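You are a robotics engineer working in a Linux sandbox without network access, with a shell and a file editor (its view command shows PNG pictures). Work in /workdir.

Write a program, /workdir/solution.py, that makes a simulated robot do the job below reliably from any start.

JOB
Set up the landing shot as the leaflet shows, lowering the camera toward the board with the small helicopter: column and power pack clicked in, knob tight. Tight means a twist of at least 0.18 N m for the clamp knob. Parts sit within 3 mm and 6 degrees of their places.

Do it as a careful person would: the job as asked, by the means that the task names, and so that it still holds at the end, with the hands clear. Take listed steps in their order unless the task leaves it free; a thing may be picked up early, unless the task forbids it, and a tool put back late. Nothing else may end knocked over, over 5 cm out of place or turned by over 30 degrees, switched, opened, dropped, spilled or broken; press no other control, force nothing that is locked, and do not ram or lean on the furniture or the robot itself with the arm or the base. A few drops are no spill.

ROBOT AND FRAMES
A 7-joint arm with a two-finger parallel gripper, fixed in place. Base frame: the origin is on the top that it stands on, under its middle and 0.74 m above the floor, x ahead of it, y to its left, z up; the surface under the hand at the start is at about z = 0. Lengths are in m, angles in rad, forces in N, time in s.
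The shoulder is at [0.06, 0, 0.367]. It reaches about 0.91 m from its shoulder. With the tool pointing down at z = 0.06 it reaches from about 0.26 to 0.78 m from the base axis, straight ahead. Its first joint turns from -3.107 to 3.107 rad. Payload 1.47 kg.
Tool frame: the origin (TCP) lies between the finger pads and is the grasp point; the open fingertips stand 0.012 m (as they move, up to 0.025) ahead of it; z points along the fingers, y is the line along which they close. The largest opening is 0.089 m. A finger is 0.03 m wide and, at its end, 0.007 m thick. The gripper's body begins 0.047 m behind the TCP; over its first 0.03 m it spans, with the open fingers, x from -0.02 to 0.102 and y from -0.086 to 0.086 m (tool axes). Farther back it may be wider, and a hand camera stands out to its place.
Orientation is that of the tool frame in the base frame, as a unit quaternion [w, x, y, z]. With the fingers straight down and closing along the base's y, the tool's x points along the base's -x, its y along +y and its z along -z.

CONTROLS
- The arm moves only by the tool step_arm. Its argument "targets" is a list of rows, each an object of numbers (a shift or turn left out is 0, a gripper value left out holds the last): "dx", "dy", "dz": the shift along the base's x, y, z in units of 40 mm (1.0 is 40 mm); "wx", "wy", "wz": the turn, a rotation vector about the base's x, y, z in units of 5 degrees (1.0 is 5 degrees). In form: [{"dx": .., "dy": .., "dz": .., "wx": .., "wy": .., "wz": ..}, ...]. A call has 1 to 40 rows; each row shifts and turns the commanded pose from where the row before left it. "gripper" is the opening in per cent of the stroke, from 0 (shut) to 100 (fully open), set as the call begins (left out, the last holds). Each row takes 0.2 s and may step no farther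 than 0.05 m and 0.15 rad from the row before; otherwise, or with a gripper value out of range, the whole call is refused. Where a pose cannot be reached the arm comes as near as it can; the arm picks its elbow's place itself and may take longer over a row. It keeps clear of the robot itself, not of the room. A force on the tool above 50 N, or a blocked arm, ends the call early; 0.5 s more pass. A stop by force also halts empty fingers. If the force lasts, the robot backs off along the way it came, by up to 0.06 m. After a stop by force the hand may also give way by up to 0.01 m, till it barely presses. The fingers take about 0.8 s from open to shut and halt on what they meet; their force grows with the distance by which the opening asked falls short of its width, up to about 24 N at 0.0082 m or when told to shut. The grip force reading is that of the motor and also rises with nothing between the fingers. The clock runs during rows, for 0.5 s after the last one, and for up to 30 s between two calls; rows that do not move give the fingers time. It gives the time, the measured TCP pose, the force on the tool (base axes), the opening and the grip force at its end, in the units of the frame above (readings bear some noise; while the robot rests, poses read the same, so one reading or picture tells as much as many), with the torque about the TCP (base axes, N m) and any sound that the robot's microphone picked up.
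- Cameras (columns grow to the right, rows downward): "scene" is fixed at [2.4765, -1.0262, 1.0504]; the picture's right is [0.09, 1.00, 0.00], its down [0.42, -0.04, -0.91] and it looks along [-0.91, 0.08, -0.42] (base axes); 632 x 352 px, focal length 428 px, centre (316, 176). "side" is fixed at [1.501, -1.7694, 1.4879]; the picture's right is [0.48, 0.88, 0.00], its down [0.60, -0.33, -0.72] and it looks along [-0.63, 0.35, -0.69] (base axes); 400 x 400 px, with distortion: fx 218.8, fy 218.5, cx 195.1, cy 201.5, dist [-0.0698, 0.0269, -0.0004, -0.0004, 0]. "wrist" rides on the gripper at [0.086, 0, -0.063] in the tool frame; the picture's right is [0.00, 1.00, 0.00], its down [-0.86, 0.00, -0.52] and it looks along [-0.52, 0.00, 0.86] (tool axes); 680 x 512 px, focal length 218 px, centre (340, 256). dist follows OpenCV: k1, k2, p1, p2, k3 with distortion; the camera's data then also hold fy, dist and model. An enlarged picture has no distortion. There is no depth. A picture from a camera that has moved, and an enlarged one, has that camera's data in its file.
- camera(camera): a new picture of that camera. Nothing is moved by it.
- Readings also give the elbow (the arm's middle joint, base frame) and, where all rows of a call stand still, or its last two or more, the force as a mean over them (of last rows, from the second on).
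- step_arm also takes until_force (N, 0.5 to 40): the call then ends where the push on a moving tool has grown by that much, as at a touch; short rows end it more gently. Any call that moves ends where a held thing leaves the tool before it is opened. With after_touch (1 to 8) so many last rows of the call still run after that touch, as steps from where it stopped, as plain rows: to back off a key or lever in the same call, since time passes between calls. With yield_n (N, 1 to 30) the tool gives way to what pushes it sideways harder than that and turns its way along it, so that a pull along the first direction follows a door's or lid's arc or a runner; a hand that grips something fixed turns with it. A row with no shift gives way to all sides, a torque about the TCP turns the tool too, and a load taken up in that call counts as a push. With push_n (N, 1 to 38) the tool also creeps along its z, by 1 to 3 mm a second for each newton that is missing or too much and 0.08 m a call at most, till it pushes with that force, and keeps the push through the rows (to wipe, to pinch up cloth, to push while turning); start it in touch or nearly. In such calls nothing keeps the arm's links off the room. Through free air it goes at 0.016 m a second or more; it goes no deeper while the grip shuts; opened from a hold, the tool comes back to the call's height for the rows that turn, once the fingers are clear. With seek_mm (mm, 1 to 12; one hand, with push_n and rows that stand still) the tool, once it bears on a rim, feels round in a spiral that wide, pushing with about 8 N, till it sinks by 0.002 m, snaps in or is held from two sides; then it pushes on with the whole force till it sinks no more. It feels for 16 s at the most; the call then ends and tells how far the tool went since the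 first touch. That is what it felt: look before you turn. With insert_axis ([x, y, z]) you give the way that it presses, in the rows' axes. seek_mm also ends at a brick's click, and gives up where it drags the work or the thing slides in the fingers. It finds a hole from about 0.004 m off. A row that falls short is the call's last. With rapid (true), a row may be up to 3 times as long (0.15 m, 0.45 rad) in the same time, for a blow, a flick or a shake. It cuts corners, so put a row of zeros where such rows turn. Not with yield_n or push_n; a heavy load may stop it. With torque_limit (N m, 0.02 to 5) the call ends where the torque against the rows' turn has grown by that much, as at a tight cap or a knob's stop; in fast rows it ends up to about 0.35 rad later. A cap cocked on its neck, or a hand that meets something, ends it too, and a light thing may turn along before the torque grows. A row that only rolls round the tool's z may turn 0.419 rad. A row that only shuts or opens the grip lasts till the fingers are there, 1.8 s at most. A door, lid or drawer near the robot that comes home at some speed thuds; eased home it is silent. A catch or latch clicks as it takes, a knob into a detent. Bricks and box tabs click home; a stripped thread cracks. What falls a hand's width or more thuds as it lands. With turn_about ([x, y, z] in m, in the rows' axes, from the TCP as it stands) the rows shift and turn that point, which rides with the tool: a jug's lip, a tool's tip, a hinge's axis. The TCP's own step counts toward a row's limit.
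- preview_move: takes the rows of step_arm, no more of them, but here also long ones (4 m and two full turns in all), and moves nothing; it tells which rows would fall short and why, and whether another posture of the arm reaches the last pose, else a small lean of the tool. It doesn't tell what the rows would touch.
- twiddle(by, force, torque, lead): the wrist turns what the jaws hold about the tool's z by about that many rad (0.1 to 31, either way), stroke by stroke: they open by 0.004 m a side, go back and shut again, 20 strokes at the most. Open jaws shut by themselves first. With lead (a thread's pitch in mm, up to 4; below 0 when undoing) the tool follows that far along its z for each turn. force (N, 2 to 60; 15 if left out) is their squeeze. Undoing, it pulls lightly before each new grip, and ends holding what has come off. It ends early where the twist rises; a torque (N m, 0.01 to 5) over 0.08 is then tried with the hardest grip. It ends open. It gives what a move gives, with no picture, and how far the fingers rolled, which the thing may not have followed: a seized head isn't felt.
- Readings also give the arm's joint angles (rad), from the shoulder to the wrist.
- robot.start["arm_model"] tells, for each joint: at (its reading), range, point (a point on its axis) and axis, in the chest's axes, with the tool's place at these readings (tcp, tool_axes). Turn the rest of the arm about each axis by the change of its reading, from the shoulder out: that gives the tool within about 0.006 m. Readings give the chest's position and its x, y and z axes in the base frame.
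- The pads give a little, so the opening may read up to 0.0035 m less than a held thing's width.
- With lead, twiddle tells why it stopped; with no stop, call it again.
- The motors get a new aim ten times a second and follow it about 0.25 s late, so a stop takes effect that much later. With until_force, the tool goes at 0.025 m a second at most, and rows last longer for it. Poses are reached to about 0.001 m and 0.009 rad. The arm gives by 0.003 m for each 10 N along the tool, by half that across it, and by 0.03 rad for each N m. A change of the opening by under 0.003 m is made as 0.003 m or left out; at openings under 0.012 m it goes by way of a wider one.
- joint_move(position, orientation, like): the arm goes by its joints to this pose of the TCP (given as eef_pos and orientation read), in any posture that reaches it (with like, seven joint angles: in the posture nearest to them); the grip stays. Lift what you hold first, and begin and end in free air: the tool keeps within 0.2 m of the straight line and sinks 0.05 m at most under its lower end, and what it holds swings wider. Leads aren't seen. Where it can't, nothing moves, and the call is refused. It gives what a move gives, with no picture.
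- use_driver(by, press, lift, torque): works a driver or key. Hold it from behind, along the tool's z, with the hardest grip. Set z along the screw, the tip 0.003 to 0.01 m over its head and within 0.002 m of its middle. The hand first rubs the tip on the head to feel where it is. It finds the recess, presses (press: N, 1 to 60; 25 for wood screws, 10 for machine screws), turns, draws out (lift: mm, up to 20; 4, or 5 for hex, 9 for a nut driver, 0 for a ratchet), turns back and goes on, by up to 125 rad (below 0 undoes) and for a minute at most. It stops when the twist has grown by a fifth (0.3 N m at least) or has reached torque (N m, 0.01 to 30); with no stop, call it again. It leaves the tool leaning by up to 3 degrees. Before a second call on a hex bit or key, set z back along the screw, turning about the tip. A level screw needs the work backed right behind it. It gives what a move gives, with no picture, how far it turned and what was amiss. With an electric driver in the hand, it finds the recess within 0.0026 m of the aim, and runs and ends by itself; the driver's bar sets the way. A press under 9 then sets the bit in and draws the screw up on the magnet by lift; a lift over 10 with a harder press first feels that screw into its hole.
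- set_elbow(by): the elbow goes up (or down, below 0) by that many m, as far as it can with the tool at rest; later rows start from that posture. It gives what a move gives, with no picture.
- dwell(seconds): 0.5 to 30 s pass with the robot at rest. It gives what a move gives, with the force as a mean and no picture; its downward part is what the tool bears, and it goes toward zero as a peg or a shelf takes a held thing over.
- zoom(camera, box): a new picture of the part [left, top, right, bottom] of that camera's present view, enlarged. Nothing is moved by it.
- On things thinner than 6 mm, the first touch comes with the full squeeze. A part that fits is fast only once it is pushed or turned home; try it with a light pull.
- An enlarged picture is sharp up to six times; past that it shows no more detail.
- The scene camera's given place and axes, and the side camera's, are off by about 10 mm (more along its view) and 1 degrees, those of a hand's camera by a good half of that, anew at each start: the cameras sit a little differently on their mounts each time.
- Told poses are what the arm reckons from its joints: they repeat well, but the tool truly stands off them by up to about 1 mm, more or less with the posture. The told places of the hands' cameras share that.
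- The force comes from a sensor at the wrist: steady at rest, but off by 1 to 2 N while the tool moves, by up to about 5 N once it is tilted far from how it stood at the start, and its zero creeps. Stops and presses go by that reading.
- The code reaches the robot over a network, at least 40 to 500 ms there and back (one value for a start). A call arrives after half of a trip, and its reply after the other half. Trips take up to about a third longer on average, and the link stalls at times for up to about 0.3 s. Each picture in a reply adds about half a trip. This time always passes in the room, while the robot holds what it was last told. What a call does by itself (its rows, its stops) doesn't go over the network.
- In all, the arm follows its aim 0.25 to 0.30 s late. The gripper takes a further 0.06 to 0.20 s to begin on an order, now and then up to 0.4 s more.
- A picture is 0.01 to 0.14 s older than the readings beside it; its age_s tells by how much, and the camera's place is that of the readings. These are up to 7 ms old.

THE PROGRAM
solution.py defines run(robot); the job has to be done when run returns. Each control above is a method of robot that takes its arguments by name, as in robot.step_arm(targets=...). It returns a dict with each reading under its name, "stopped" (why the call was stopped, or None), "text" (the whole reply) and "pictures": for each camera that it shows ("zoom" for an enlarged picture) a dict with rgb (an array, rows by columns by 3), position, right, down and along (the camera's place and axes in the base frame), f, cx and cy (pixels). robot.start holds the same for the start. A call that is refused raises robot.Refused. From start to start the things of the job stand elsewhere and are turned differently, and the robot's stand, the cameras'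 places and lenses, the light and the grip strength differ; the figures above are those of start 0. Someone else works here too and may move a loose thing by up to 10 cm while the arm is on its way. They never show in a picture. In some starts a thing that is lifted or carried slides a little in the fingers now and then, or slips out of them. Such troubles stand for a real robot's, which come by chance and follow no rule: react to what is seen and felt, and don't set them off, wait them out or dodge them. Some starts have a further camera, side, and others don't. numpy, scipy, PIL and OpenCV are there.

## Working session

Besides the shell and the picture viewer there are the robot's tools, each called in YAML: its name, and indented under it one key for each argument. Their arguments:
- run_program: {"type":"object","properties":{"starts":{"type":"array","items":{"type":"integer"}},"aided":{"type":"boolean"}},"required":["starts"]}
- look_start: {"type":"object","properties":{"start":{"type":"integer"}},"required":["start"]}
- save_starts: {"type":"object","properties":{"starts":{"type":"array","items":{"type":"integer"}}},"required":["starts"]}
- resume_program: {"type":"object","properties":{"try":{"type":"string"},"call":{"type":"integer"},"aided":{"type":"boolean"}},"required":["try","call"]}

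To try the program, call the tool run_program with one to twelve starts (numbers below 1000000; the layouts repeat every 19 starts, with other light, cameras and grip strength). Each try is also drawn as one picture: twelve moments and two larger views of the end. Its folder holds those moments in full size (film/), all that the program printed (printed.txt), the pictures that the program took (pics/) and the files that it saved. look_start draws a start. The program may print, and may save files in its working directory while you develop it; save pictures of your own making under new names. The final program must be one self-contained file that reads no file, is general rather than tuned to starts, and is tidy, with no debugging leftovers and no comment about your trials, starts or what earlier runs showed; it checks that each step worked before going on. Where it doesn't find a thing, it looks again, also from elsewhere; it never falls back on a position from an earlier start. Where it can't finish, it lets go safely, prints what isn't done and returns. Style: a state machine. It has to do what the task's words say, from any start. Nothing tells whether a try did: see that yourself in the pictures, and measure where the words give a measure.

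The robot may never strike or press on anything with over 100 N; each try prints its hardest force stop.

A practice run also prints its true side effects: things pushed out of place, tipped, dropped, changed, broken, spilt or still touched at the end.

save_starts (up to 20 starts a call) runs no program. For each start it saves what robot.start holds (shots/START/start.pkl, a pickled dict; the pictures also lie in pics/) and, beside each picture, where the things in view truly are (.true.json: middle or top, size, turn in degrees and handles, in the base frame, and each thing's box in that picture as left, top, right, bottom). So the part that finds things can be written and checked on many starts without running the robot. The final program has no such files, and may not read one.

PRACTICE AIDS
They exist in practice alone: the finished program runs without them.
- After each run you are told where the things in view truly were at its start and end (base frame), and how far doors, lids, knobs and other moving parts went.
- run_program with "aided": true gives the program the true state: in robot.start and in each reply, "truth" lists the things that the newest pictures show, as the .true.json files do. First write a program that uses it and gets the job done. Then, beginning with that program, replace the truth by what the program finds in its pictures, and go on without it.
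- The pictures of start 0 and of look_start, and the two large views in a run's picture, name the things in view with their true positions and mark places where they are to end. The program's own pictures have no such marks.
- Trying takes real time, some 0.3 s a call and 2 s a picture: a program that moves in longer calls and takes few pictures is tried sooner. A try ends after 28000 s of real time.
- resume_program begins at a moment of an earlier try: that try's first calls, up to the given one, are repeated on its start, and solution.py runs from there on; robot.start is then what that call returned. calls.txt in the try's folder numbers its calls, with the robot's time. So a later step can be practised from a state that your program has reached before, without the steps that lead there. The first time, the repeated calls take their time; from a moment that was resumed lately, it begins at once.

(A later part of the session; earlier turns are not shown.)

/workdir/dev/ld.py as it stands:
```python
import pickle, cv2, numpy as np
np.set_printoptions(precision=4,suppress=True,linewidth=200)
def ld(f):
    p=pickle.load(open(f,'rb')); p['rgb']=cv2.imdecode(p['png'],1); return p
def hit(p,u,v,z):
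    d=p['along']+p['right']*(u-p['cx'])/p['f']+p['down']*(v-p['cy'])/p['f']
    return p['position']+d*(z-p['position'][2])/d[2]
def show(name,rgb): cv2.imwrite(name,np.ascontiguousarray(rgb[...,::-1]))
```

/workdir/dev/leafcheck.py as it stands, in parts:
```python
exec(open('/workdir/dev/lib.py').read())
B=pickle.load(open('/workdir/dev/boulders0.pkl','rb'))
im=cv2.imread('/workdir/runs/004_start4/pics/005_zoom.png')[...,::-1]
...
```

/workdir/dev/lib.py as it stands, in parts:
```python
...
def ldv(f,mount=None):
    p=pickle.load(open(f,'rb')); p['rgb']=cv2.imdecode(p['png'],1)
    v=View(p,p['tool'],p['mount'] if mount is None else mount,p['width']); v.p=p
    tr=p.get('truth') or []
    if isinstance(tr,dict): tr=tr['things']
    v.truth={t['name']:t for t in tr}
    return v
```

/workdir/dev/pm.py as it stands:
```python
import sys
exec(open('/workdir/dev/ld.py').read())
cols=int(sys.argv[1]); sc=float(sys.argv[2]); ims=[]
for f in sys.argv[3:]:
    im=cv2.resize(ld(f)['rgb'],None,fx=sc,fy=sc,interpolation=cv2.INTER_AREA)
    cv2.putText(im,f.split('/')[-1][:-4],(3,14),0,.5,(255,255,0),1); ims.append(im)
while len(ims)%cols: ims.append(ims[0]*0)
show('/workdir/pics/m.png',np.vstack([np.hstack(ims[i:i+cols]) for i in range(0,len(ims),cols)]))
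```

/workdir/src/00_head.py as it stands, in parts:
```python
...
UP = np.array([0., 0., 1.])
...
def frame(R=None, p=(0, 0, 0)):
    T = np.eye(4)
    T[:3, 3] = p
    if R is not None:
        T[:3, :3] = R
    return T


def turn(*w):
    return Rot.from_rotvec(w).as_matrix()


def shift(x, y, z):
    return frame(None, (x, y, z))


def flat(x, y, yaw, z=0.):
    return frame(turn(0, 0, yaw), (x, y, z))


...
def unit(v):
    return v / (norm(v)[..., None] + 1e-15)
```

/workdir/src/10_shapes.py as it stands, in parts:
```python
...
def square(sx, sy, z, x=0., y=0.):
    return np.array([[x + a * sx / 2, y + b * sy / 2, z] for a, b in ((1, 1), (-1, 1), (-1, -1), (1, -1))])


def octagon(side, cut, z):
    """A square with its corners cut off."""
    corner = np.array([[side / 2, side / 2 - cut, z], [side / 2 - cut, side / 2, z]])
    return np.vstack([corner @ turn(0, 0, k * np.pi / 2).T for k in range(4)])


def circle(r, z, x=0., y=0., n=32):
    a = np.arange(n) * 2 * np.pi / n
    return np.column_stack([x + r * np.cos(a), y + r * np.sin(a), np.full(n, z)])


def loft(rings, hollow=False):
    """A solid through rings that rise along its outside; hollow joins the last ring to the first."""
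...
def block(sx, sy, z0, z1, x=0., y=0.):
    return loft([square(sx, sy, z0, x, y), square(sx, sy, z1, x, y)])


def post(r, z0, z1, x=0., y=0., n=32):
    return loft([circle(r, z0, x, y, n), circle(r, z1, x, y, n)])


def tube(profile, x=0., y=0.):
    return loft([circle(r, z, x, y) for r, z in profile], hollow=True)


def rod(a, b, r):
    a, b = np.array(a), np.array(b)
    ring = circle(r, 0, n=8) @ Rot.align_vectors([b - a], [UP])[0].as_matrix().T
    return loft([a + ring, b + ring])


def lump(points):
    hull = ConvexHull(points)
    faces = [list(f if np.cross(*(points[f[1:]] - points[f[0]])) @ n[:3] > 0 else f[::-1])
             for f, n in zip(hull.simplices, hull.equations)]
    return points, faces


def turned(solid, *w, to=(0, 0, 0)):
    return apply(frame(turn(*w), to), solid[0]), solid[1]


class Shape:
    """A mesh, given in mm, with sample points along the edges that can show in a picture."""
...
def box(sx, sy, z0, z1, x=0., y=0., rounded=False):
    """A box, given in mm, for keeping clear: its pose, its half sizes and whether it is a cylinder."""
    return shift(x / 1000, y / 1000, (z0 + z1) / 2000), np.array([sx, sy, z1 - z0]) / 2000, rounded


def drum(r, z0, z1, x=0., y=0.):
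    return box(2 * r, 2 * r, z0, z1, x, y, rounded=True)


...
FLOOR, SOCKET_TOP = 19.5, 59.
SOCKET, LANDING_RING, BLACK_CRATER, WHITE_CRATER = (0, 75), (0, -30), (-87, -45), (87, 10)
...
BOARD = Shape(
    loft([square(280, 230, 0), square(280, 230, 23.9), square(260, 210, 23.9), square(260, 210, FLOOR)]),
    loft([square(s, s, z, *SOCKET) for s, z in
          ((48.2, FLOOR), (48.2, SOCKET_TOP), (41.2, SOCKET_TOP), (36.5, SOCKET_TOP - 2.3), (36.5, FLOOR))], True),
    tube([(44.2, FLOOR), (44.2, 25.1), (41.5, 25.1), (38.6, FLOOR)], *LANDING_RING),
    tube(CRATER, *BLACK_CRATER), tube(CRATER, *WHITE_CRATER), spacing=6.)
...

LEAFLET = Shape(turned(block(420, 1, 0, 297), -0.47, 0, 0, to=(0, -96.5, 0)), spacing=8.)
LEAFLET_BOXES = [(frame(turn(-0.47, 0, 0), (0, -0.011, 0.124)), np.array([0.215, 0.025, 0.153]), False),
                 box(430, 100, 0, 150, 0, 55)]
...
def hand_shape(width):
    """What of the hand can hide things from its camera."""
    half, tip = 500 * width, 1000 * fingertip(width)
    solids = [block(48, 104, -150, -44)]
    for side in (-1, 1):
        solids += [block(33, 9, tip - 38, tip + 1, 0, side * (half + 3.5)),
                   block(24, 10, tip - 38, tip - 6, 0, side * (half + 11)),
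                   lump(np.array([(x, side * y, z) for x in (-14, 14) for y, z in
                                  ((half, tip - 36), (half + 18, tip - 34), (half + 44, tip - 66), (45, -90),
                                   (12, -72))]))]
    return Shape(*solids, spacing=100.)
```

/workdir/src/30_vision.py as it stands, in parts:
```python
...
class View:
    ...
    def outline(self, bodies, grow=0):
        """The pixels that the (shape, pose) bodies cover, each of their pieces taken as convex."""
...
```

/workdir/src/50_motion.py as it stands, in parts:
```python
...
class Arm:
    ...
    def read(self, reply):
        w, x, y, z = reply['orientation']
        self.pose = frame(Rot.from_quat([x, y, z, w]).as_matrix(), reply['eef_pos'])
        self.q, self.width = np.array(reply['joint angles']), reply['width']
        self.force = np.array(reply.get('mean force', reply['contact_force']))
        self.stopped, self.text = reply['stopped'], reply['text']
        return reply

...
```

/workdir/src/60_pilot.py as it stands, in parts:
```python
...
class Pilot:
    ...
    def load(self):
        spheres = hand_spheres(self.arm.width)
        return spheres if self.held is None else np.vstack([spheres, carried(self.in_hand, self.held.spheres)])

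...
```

View /workdir/pics/m.png

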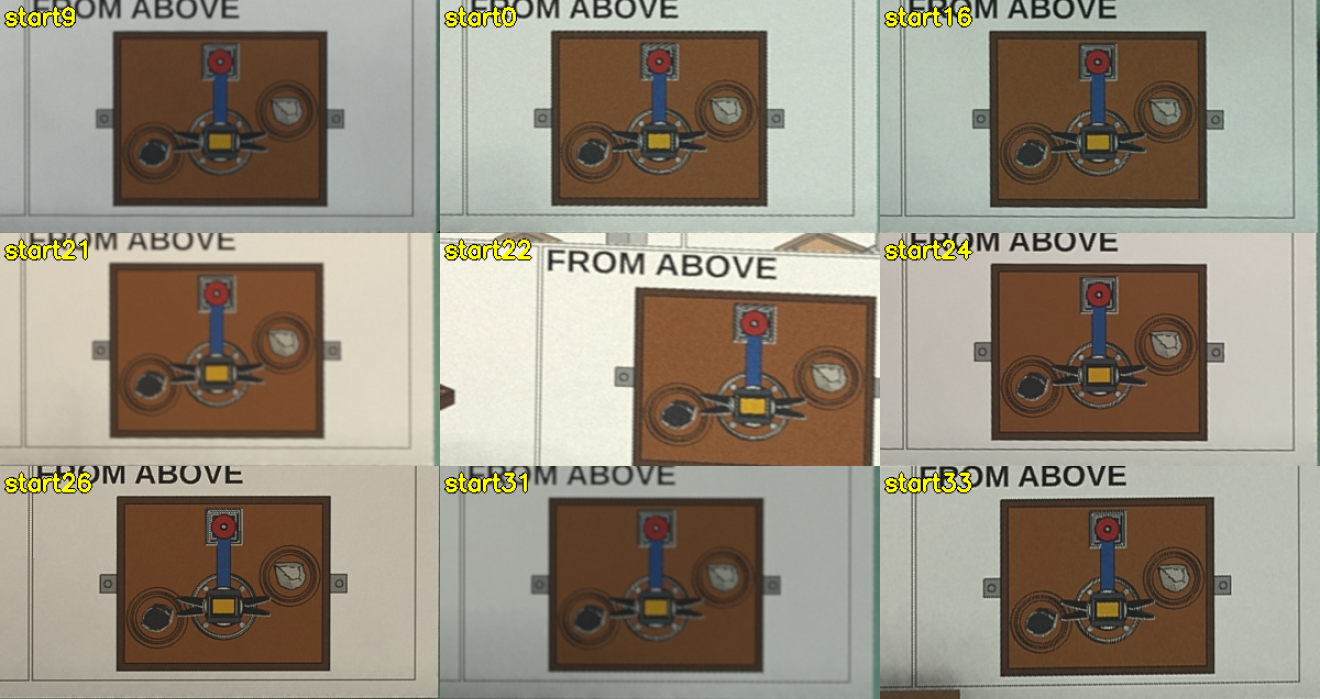

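```bash
cd /workdir && python dev/pm.py 9 0.26 $(for n in black-boulder white-boulder small-helicopter column camera-bracket clamp-knob ring-lamp descent-camera power-pack; do ls runs/01[123]_start*/z_$n.pkl | head -9; done | head -81) ; cp pics/m.png pics/m1.png; python dev/pm.py 4 0.6 runs/008_start4/pack_5.pkl runs/009_start1/pack_*.pkl runs/008_start4/knob_2.pkl runs/008_start4/camera_{1,3}.pkl runs/009_start1/column_{1,3}.pkl
```

```text
(no output)
```

View /workdir/pics/m1.png

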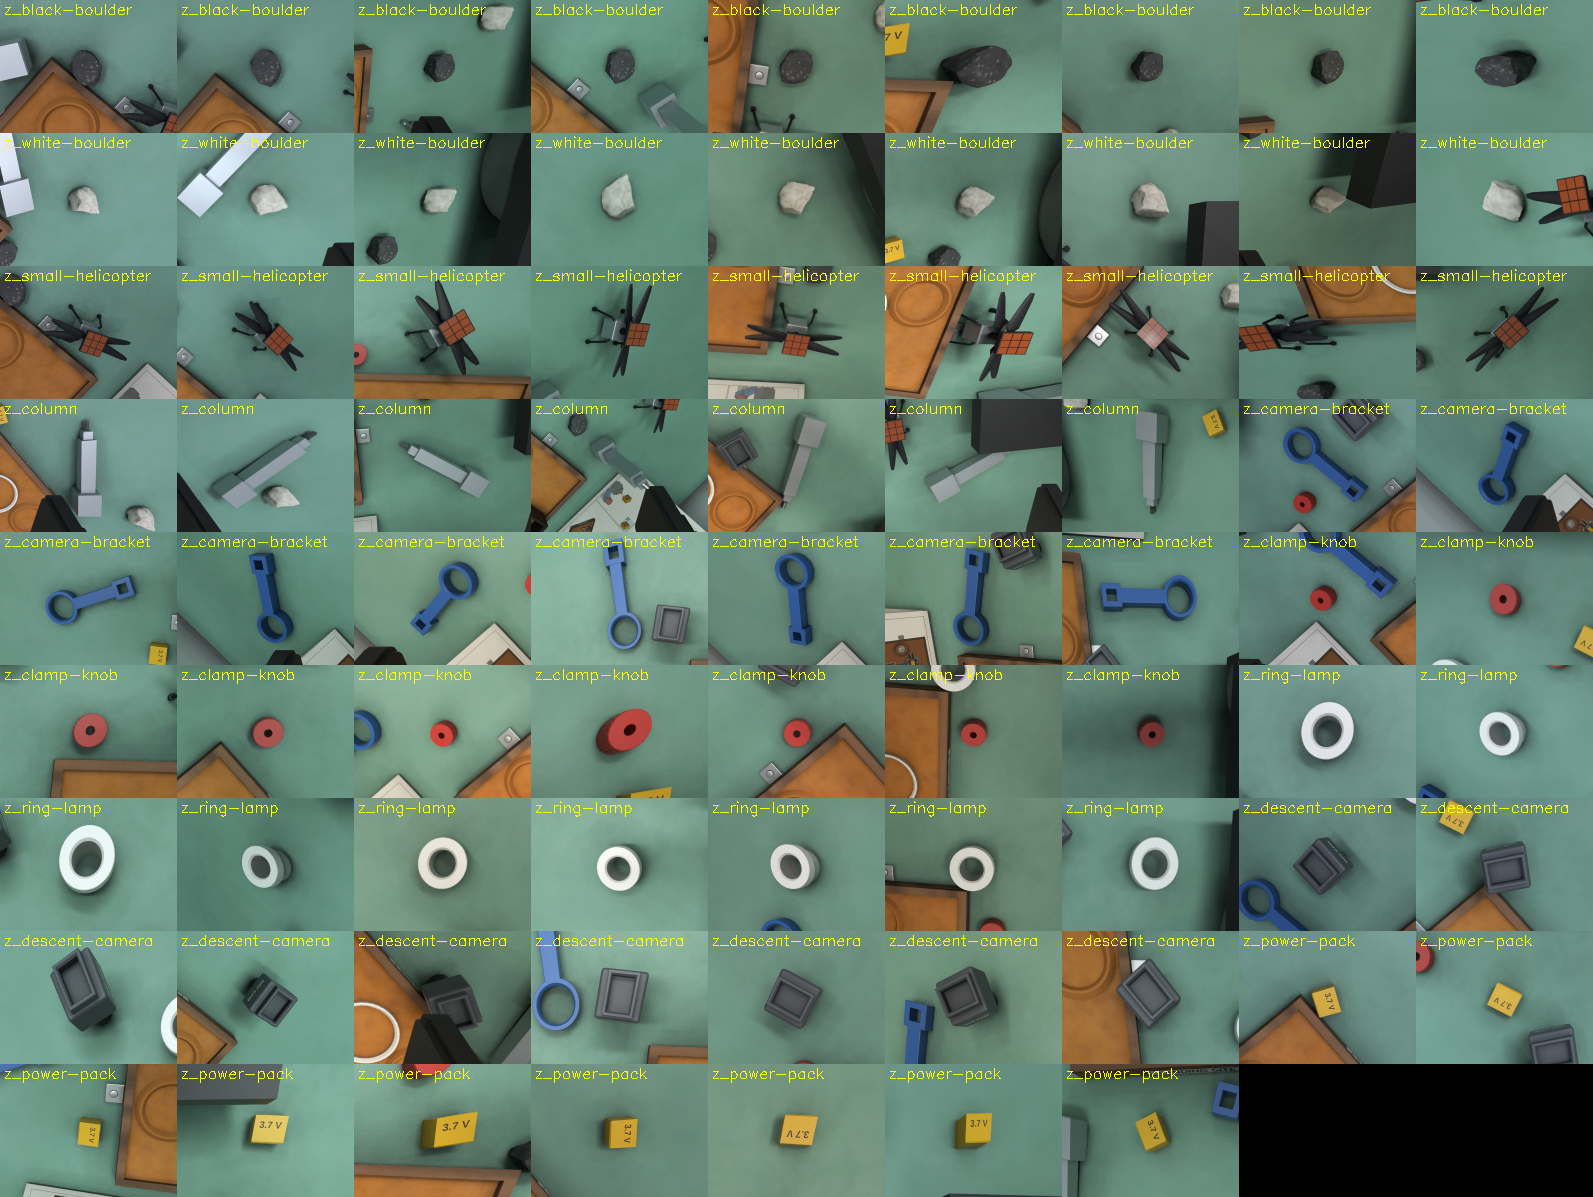

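View /workdir/pics/m.png

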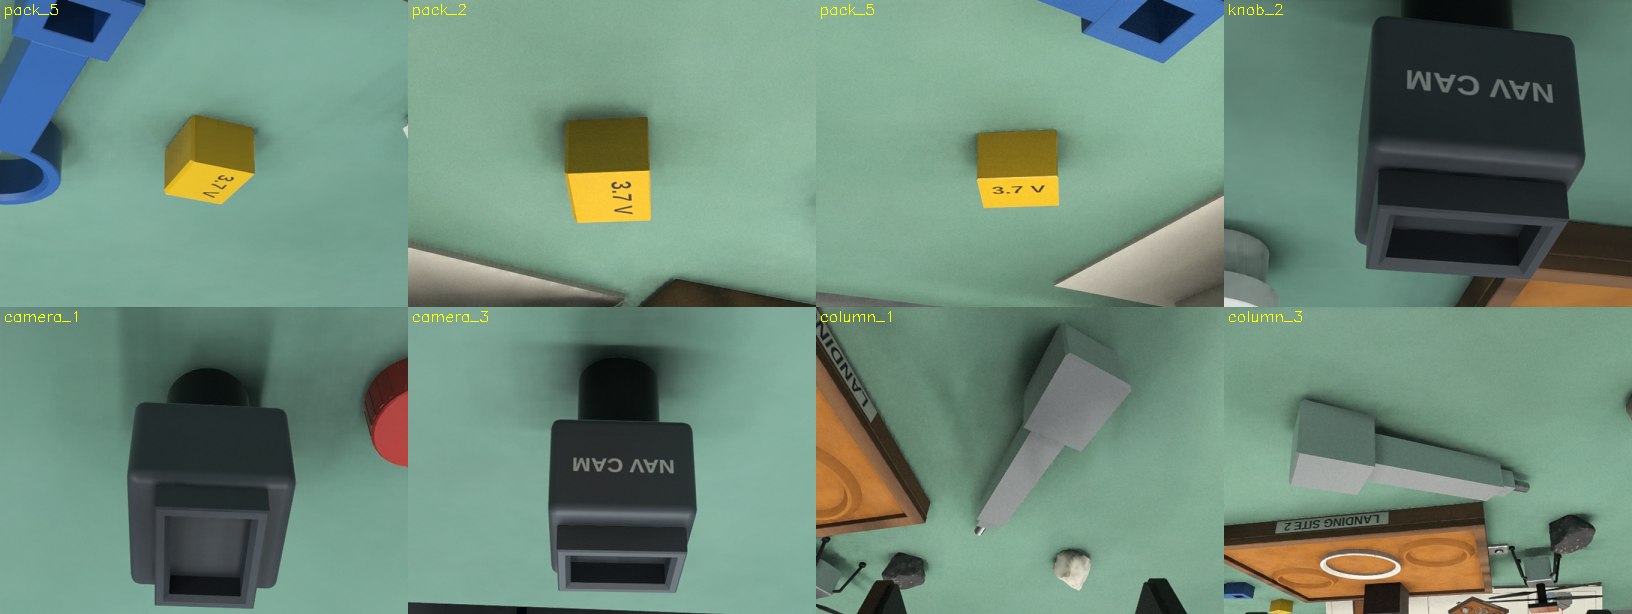

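```bash
cd /workdir && python - <<'E'
import pickle, numpy as np, textwrap
s=open('src/10_shapes.py').read()
a=s.index('def octagon');b=s.index('def circle')
s=s[:a]+'''def rounded_square(side, r, z):
    a = np.arange(4) * np.pi / 6
    corner = np.column_stack([side / 2 - r + r * np.cos(a), side / 2 - r + r * np.sin(a), np.full(4, z)])
    return np.vstack([corner @ turn(0, 0, k * np.pi / 2).T for k in range(4)])


'''+s[b:]
s=s.replace('''def lump(points):
    hull''','''def lump(points):
    points = np.reshape(points, (-1, 3))
    hull''')
s=s.replace('''lump(np.array([(x, side * y, z) for x in (-14, 14) for y, z in
                                  ((half, tip - 36), (half + 18, tip - 34), (half + 44, tip - 66), (45, -90),
                                   (12, -72))]))]''','''lump([(x, side * y, z) for x in (-14, 14) for y, z in
                         ((half, tip - 36), (half + 18, tip - 34), (half + 44, tip - 66), (45, -90), (12, -72))])]''')
s=s.replace("turned(block(420, 1, 0, 297), -0.47, 0, 0, to=(0, -96.5, 0))","turned(block(420, 1, 0, 297), -0.524, 0, 0, to=(0, -95, 7))")
s=s.replace("(frame(turn(-0.47, 0, 0), (0, -0.011, 0.124)), np.array([0.215, 0.025, 0.153]), False)","(frame(turn(-0.524, 0, 0), (0, -0.004, 0.124)), np.array([0.214, 0.024, 0.155]), False)")
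open('src/10_shapes.py','w').write(s)
B=pickle.load(open('dev/boulders0.pkl','rb'))
def fmt(V):
    V=V[np.argsort(V[:,2])]
    t=', '.join('(%s)'%','.join(('%.1f'%x).replace('.0','').replace('-0,','0,') for x in v) for v in V)
    return textwrap.fill(t,108,initial_indent='    ',subsequent_indent='    ').replace(',',', ').replace(',  ',', ').replace(', \n',',\n')
def fmt(V):
    V=V[np.argsort(V[:,2])]; out=['   ']
    for v in V:
        t=' (%s),'%', '.join('%g'%(round(x,1)+0) for x in v)
        if len(out[-1])+len(t)>118: out.append('   ')
        out[-1]+=t
    return '\n'.join(out)[:-1]
open('src/20_parts.py','w').write('''

# --------------------------------------------------------------- the parts
class Grip:
    """Two opposite faces for the pads, given in mm: the closing axis, their distance and points between them."""

    def __init__(self, axis, width, points, share=0.3):
        self.axis, self.width, self.share = np.array(axis, float), width / 1000, share
        self.points = np.array(points) / 1000


def patch(xs, ys, zs):
    """A grid of points over these three spans."""
    return list(itertools.product(*(np.linspace(a, b, 1 + int((b - a) / 2.5)) for a, b in (xs, ys, zs))))


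class Part:
    """A part's model and what the leaflet asks of it.

    Its frame is at the middle of its foot. It sits at the offset seat from the part that bears it (or
    from the board), goes in by depth, looks the same in folds turns about its z and has its weight (N)
    at balance. Lengths are given in mm.
    """

    def __init__(self, name, shape, boxes, grips, colour, seat, depth, folds, weight, balance, bearer=None):
        self.name, self.shape, self.boxes, self.grips, self.colour = name, shape, boxes, grips, colour
        self.seat, self.depth, self.bearer = shift(*np.array(seat) / 1000), depth / 1000, bearer
        self.folds, self.weight, self.balance = folds, weight, np.array(balance) / 1000
        self.twins = np.array([flat(0, 0, 2 * np.pi * k / folds) for k in range(folds)])
        cells = np.unique(np.round(shape.points / 0.008), axis=0, return_index=True)[1]
        self.spheres = np.column_stack([shape.points[cells], np.full(len(cells), 0.002)])
        self.stances = self.find_stances()

    def find_stances(self):
        """The poses in which it can rest on a table, over its balance point, the steadiest first."""
        v, found = self.shape.v - self.balance, []
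        for normal in np.unique(np.round(ConvexHull(v).equations[:, :3], 4), axis=0):
            R = Rot.align_vectors([-UP], [normal])[0].as_matrix()
            points = v @ R.T
            foot = ConvexHull(points[points[:, 2] < points[:, 2].min() + 0.0004, :2], qhull_options='QJ')
            margin = -foot.equations[:, 2].max()
            if margin > 0.001:
                found.append((margin, normal, frame(R, (0, 0, -points[:, 2].min())) @ shift(*-self.balance)))
        kept = []
        for _, normal, stance in sorted(found, key=lambda entry: -entry[0]):
            if all((self.twins[:, :3, :3] @ normal @ other[2, :3]).min() > -0.96 for other in kept):
                kept.append(stance)
        return kept


def boulder(name, corners, colour, crater):
    """A boulder is gripped wherever its outermost points face each other."""
    v, grips = np.array(corners, float), []
    for yaw, rise in itertools.product(np.arange(18) * np.pi / 18, (0, 0.6, -0.6, 1.2, -1.2)):
        axis = turn(0, 0, yaw) @ turn(0, rise, 0)[:, 0]
        along = v @ axis
        ends = np.array([v[along < along.min() + 0.8].mean(0), v[along > along.max() - 0.8].mean(0)])
        if unit(ends[1] - ends[0]) @ axis > 0.96:
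            middle = (along.min() + along.max()) / 2
            grips.append(Grip(axis, np.ptp(along), ends + np.outer(middle - ends @ axis, axis), 0.95))
    boxes = [box(*np.ptp(v[:, :2], axis=0), 0, v[:, 2].max())]
    return Part(name, Shape(lump(v), crease=3), boxes, grips, colour, (*crater, FLOOR), 6, 1, 0.5, (0, 0, 13))


def helicopter_shape():
    solids = [block(27.4, 27.4, 15, 40), post(4.8, 40, 65, n=12), block(29.5, 29.5, 65, 69.5)]
    for a, b in itertools.product((-1, 1), repeat=2):
        solids += [post(3.4, 0, 4, 24.1 * a, 24.1 * b, 12), rod((24.1 * a, 24.1 * b, 4), (17 * a, 17 * b, 35), 1.5)]
    blade = [(x, side * y, z) for x, y in ((5, 3.5), (20.6, 6.6), (62.7, 2.4)) for side in (-1, 1) for z in (-0.6, 0.6)]
    solids += [turned(lump(blade), 0, 0, yaw + half, to=(0, 0, z))
               for yaw, z in ((0.175, 48.8), (-0.175, 57.7)) for half in (0, np.pi)]
    return Shape(*solids, spacing=3., crease=1.)


def camera_shape():
    profile = [(44 - 6 * (1 - np.sin(a)), 3 * (1 - np.cos(a))) for a in np.arange(4) * np.pi / 6]
    rings = [(side, 33 + z) for side, z in profile] + [(side, 67 - z) for side, z in profile[::-1]]
    rim = [(38, 28, 67), (38, 28, 75), (33.6, 23.6, 75), (30.6, 20.6, 73.5), (30.6, 20.6, 67)]
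    return Shape(post(13.8, 0, 33), loft([rounded_square(side, max(side / 2 - 19, 0.2), z) for side, z in rings]),
                 loft([square(*ring) for ring in rim], hollow=True))


X, Y = (1, 0, 0), (0, 1, 0)
BLACK_BOULDER = boulder('black boulder', [
'''+fmt(B['black'])+'''], 'dark', BLACK_CRATER)
WHITE_BOULDER = boulder('white boulder', [
'''+fmt(B['white'])+'''], 'pale', WHITE_CRATER)
HELICOPTER = Part(
    'helicopter', helicopter_shape(),
    [box(55, 55, 0, 14), box(48, 48, 14, 26), box(42, 42, 26, 40), box(127, 27, 47, 59), box(29.5, 29.5, 40, 69.5)],
    [Grip(Y, 29.5, patch((-14, 14), (0, 0), (65, 69)), 0.7)],
    'dark', (*LANDING_RING, FLOOR), 6, 2, 0.4, (0, 0, 35))
COLUMN = Part(
    'column', Shape(loft([square(33, 33, 0), square(36, 36, 1.5), square(36, 36, 43)]), block(22, 22, 43, 140),
                    block(14, 14, 140, 155), post(3.9, 155, 172, n=16)),
    [box(36, 36, 0, 43), box(22, 22, 43, 140), box(14, 14, 140, 172)],
    [Grip(X, 22, patch((0, 0), (-10, 10), (48, 138)), 0.6)],
    'pale', (*SOCKET, FLOOR), 39.5, 4, 2., (0, 0, 57))
BRACKET = Part(
    'bracket', Shape(loft([square(s, s, z) for s, z in ((28.6, 0), (28.6, 17.5), (14.6, 17.5), (14.6, 0))], hollow=True),
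                     block(17.7, 65.3, 0, 17.5, 0, -46.95),
                     tube([(27, 0), (27, 17.5), (22.5, 17.5), (20.4, 15.5), (20.4, 0)], 0, -105)),
    [box(28.6, 28.6, 0, 17.5), box(17.7, 70, 0, 17.5, 0, -47), drum(27, 0, 17.5, 0, -105)],
    [Grip(X, 28.6, patch((0, 0), (-14, 14), (1, 17))), Grip(X, 17.7, patch((0, 0), (-76, -16), (1, 17))),
     Grip(X, 54, patch((0, 0), (-107, -103), (1, 17)), 0.5)],
    'blue', (0, 0, 140), 32, 1, 0.6, (0, -58, 8.7), COLUMN)
KNOB = Part(
    'knob', Shape(tube([(16, 0), (16, 18), (4.3, 18), (4.3, 0)])), [drum(16, 0, 18)],
    [Grip(X, 32, patch((0, 0), (0, 0), (1, 17)), 0.5), Grip(UP, 18, patch((-11, 11), (-11, 11), (9, 9)))],
    'red', (0, 0, 157.5), 14.5, 24, 0.2, (0, 0, 9), COLUMN)
LAMP = Part(
    'lamp', Shape(tube([(19.5, 0), (19.5, 23), (26, 23), (26, 34), (16.45, 34), (14.4, 32.4), (14.4, 0)])),
    [drum(19.5, 0, 23), drum(26, 23, 34)],
    [Grip(X, 52, patch((0, 0), (0, 0), (23.5, 33.5)), 0.7), Grip(X, 39, patch((0, 0), (0, 0), (1, 22)), 0.5)],
    'pale', (0, -105, -5.5), 23, 24, 0.3, (0, 0, 22), BRACKET)
CAMERA = Part(
    'camera', camera_shape(), [drum(13.8, 0, 33), box(44, 44, 33, 67), box(38, 28, 67, 75)],
    [Grip(X, 44, patch((0, 0), (-19, 19), (36, 64))), Grip(Y, 44, patch((-19, 19), (0, 0), (36, 64)))],
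    'dark', (0, 0, 1), 33, 2, 0.9, (0, 0, 42), LAMP)
PACK = Part(
    'power pack', Shape(loft([square(27, 17, 0), square(30, 20, 1.5), square(30, 20, 26)]), spacing=1.2),
    [box(30, 20, 0, 26)],
    [Grip(X, 30, patch((0, 0), (-9, 9), (2, 25))), Grip(Y, 20, patch((-14, 14), (0, 0), (2, 25)))],
    'yellow', (0, 0, 67), 8, 2, 0.3, (0, 0, 13), CAMERA)
PARTS = [BLACK_BOULDER, WHITE_BOULDER, HELICOPTER, COLUMN, BRACKET, KNOB, LAMP, CAMERA, PACK]
''')
E
cat >> dev/lib.py <<'E'
NAMES={'black boulder':BLACK_BOULDER,'white boulder':WHITE_BOULDER,'small helicopter':HELICOPTER,'column':COLUMN,'camera bracket':BRACKET,'clamp knob':KNOB,'ring lamp':LAMP,'descent camera':CAMERA,'power pack':PACK}
def true_pose(t):
    p=NAMES[t['name']]; R=turn(0,0,np.radians(t['yaw']))
    if t['tilt']>45: R=R@(turn(0,np.radians(t['tilt']),0) if p is COLUMN else turn(-np.radians(t['tilt']),0,0))
    mid=p.shape.middle*[1,1,1] if 'boulder' not in p.name else np.array([0,0,.015])
    return frame(R,t['centre'])@shift(*-mid)
E
python - <<'E'
import time; t=time.time()
exec(open('/workdir/dev/lib.py').read()); print(time.time()-t)
for p in PARTS: print(p.name,len(p.grips),len(p.spheres),len(p.shape.points),[np.round(s[2,:3],2).tolist() for s in p.stances])
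for d in sorted(glob.glob('runs/01[123]_start*')):
    if not os.path.exists(d+'/wide_0.pkl'): continue
    m,b=pickle.load(open(d+'/cal.pkl','rb')); row={}
    def feat(v):
        log=np.log(cv2.GaussianBlur(v.rgb.astype(np.float32),(0,0),.8)+6); return np.dstack([log[...,0]-log[...,1],log[...,2]-log[...,1],log[...,1]])
    v=ldv(d+'/board_0.pkl'); F=feat(v); sand=np.median(F[v.outline([(BOARD,b)])],0)
    out=''
    for f in sorted(glob.glob(d+'/z_*.pkl')):
        v=ldv(f); n=f.split('z_')[1][:-4].replace('-',' ')
        if n not in v.truth: continue
        F=feat(v); g=(F[...,0]<-.12)&(F[...,2]>4); tb=np.median(F[g],0)
        mk=cv2.erode(v.outline([(NAMES[n].shape,true_pose(v.truth[n]))]).astype(np.uint8),np.ones((7,7)))>0
        x=np.median(F[mk],0)-tb; out+=' %s %.2f %.2f %.1f|'%(NAMES[n].name[:3],*x)
    print(d[9:].ljust(8),'T %.2f %.2f %.1f'%tuple(tb),'S %.2f %.2f %.1f'%tuple(sand-tb),out)
E
```

```text
0.9284465312957764
black boulder 46 82 720 [[0.0, 0.0, 1.0], [0.07, -0.98, 0.17], [0.31, 0.19, -0.93], [0.37, 0.9, 0.25], [-0.39, -0.9, 0.21], [0.64, -0.75, -0.14], [-0.12, -0.86, 0.49], [0.94, -0.15, -0.3], [0.12, 0.98, -0.14]]
white boulder 44 87 675 [[0.0, 0.0, 1.0], [-0.94, -0.05, -0.34], [0.17, -0.88, 0.44], [-0.59, -0.62, 0.52], [0.05, 0.91, 0.42], [-0.82, -0.46, 0.35], [-0.01, -0.96, -0.29], [-0.16, -0.24, -0.96], [-0.4, -0.82, 0.4], [0.46, 0.71, -0.53], [0.96, 0.23, 0.12]]
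helicopter 1 190 1232 [[0.0, 0.0, 1.0], [0.0, 0.98, -0.19], [-0.0, 0.0, -1.0], [-0.81, 0.0, 0.58]]
column 1 123 824 [[0.0, 0.0, 1.0], [-1.0, 0.0, -0.07], [-0.0, 0.0, -1.0]]
bracket 3 189 1404 [[0.0, 0.0, 1.0], [-0.0, 0.0, -1.0], [-0.99, -0.11, 0.0], [0.99, -0.11, 0.0], [0.0, -1.0, 0.0]]
knob 2 63 768 [[-0.0, 0.0, -1.0], [0.0, 0.0, 1.0], [-0.77, 0.63, 0.0]]
lamp 2 140 1568 [[-0.0, 0.0, -1.0], [0.0, 0.0, 1.0], [-0.85, 0.45, 0.27]]
camera 2 212 1922 [[-0.0, 0.0, -1.0], [0.0, 0.0, 1.0], [-1.0, 0.0, 0.0], [0.0, 1.0, 0.0], [0.64, -0.64, 0.41], [0.64, 0.64, 0.41]]
power pack 2 32 328 [[0.0, 1.0, 0.0], [-0.0, 0.0, -1.0], [1.0, 0.0, 0.0], [0.0, 0.0, 1.0]]
start11  T -0.30 -0.06 5.1 S 0.71 -0.50 -0.6  bla 0.26 0.12 -0.8| bra -0.18 0.51 -0.4| kno 1.28 0.00 -0.8| col 0.24 0.13 0.1| cam 0.22 0.15 -0.6| pow 0.48 -0.76 0.1| lam 0.26 0.08 0.4| hel 0.26 0.06 -0.7| whi 0.29 0.05 0.1|
start9   T -0.31 -0.08 5.1 S 0.70 -0.50 -0.4  bla 0.27 0.12 -0.7| bra -0.21 0.54 -0.6| kno 1.08 0.07 -0.6| col 0.24 0.12 -0.0| cam 0.22 0.15 -0.6| pow 0.48 -0.76 0.2| lam 0.28 0.08 0.4| hel 0.26 0.15 -1.1| whi 0.29 0.05 0.2|
start0   T -0.36 -0.12 4.9 S 0.72 -0.50 -0.3  bla 0.28 0.12 -0.7| bra -0.04 0.47 -0.3| kno 0.97 0.06 -0.5| col 0.25 0.14 0.2| cam 0.19 0.14 -0.7| pow 0.49 -1.04 0.1| lam 0.25 0.09 0.4| hel 0.25 0.11 -0.9| whi 0.30 0.06 0.3|
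start16  T -0.35 -0.12 5.0 S 0.70 -0.50 -0.4  bla 0.26 0.13 -0.7| bra -0.22 0.54 -0.4| kno 0.99 0.07 -0.5| col 0.13 0.07 -0.3| cam 0.20 0.14 -0.7| pow 0.42 -0.55 0.2| lam 0.27 0.09 0.1| hel 0.24 0.08 -0.7| whi 0.29 0.05 0.2|
start21  T -0.26 -0.16 4.9 S 0.71 -0.51 -0.4  bla 0.27 0.14 -0.7| bra -0.24 0.58 -0.5| kno 1.26 0.01 -0.8| col 0.24 0.14 -0.0| cam 0.21 0.11 -0.8| lam 0.25 0.10 0.4| hel 0.28 0.13 -0.8| whi 0.29 0.07 0.2|
start22  T -0.29 -0.13 4.9 S 0.69 -0.49 -0.2  bla 0.27 0.12 -0.8| bra -0.03 0.43 -0.3| kno 1.18 0.03 -0.7| col 0.24 0.14 0.0| cam 0.21 0.13 -0.4| pow 0.49 -1.06 0.2| lam 0.25 0.08 0.3| hel 0.27 0.08 -0.9| whi 0.29 0.06 0.2|
start24  T -0.26 -0.11 5.0 S 0.69 -0.51 -0.5  bla 0.28 0.13 -0.7| bra -0.24 0.54 -0.5| kno 1.22 0.05 -0.7| cam 0.23 0.15 -0.6| pow 0.49 -0.97 0.2| lam 0.28 0.09 0.3| hel 0.27 0.13 -0.8| whi 0.27 0.04 0.1|
start26  T -0.27 -0.17 4.7 S 0.71 -0.49 -0.2  bla 0.28 0.13 -0.7| bra -0.19 0.52 -0.5| kno 1.12 0.05 -0.6| cam 0.21 0.15 -0.7| pow 0.45 -0.66 0.1| lam 0.25 0.10 0.4| whi 0.29 0.05 -0.0|
start31  T -0.33 -0.11 5.0 S 0.71 -0.50 -0.6  bla 0.28 0.12 -0.8| bra -0.13 0.52 -0.4| kno 1.01 0.07 -0.7| cam 0.23 0.14 -0.4| pow 0.50 -1.07 0.1| lam 0.27 0.09 0.5| hel 0.26 0.08 -1.2| whi 0.30 0.06 0.2|
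start33  T -0.33 -0.13 4.8 S 0.72 -0.50 -0.3  bla 0.28 0.13 -0.6| bra -0.11 0.51 -0.3| kno 1.22 0.04 -0.7| col 0.24 0.14 0.0| cam 0.22 0.14 -0.5| pow 0.49 -0.95 0.2| lam 0.28 0.09 0.3| hel 0.27 0.14 -1.0| whi 0.31 0.06 0.2|
```

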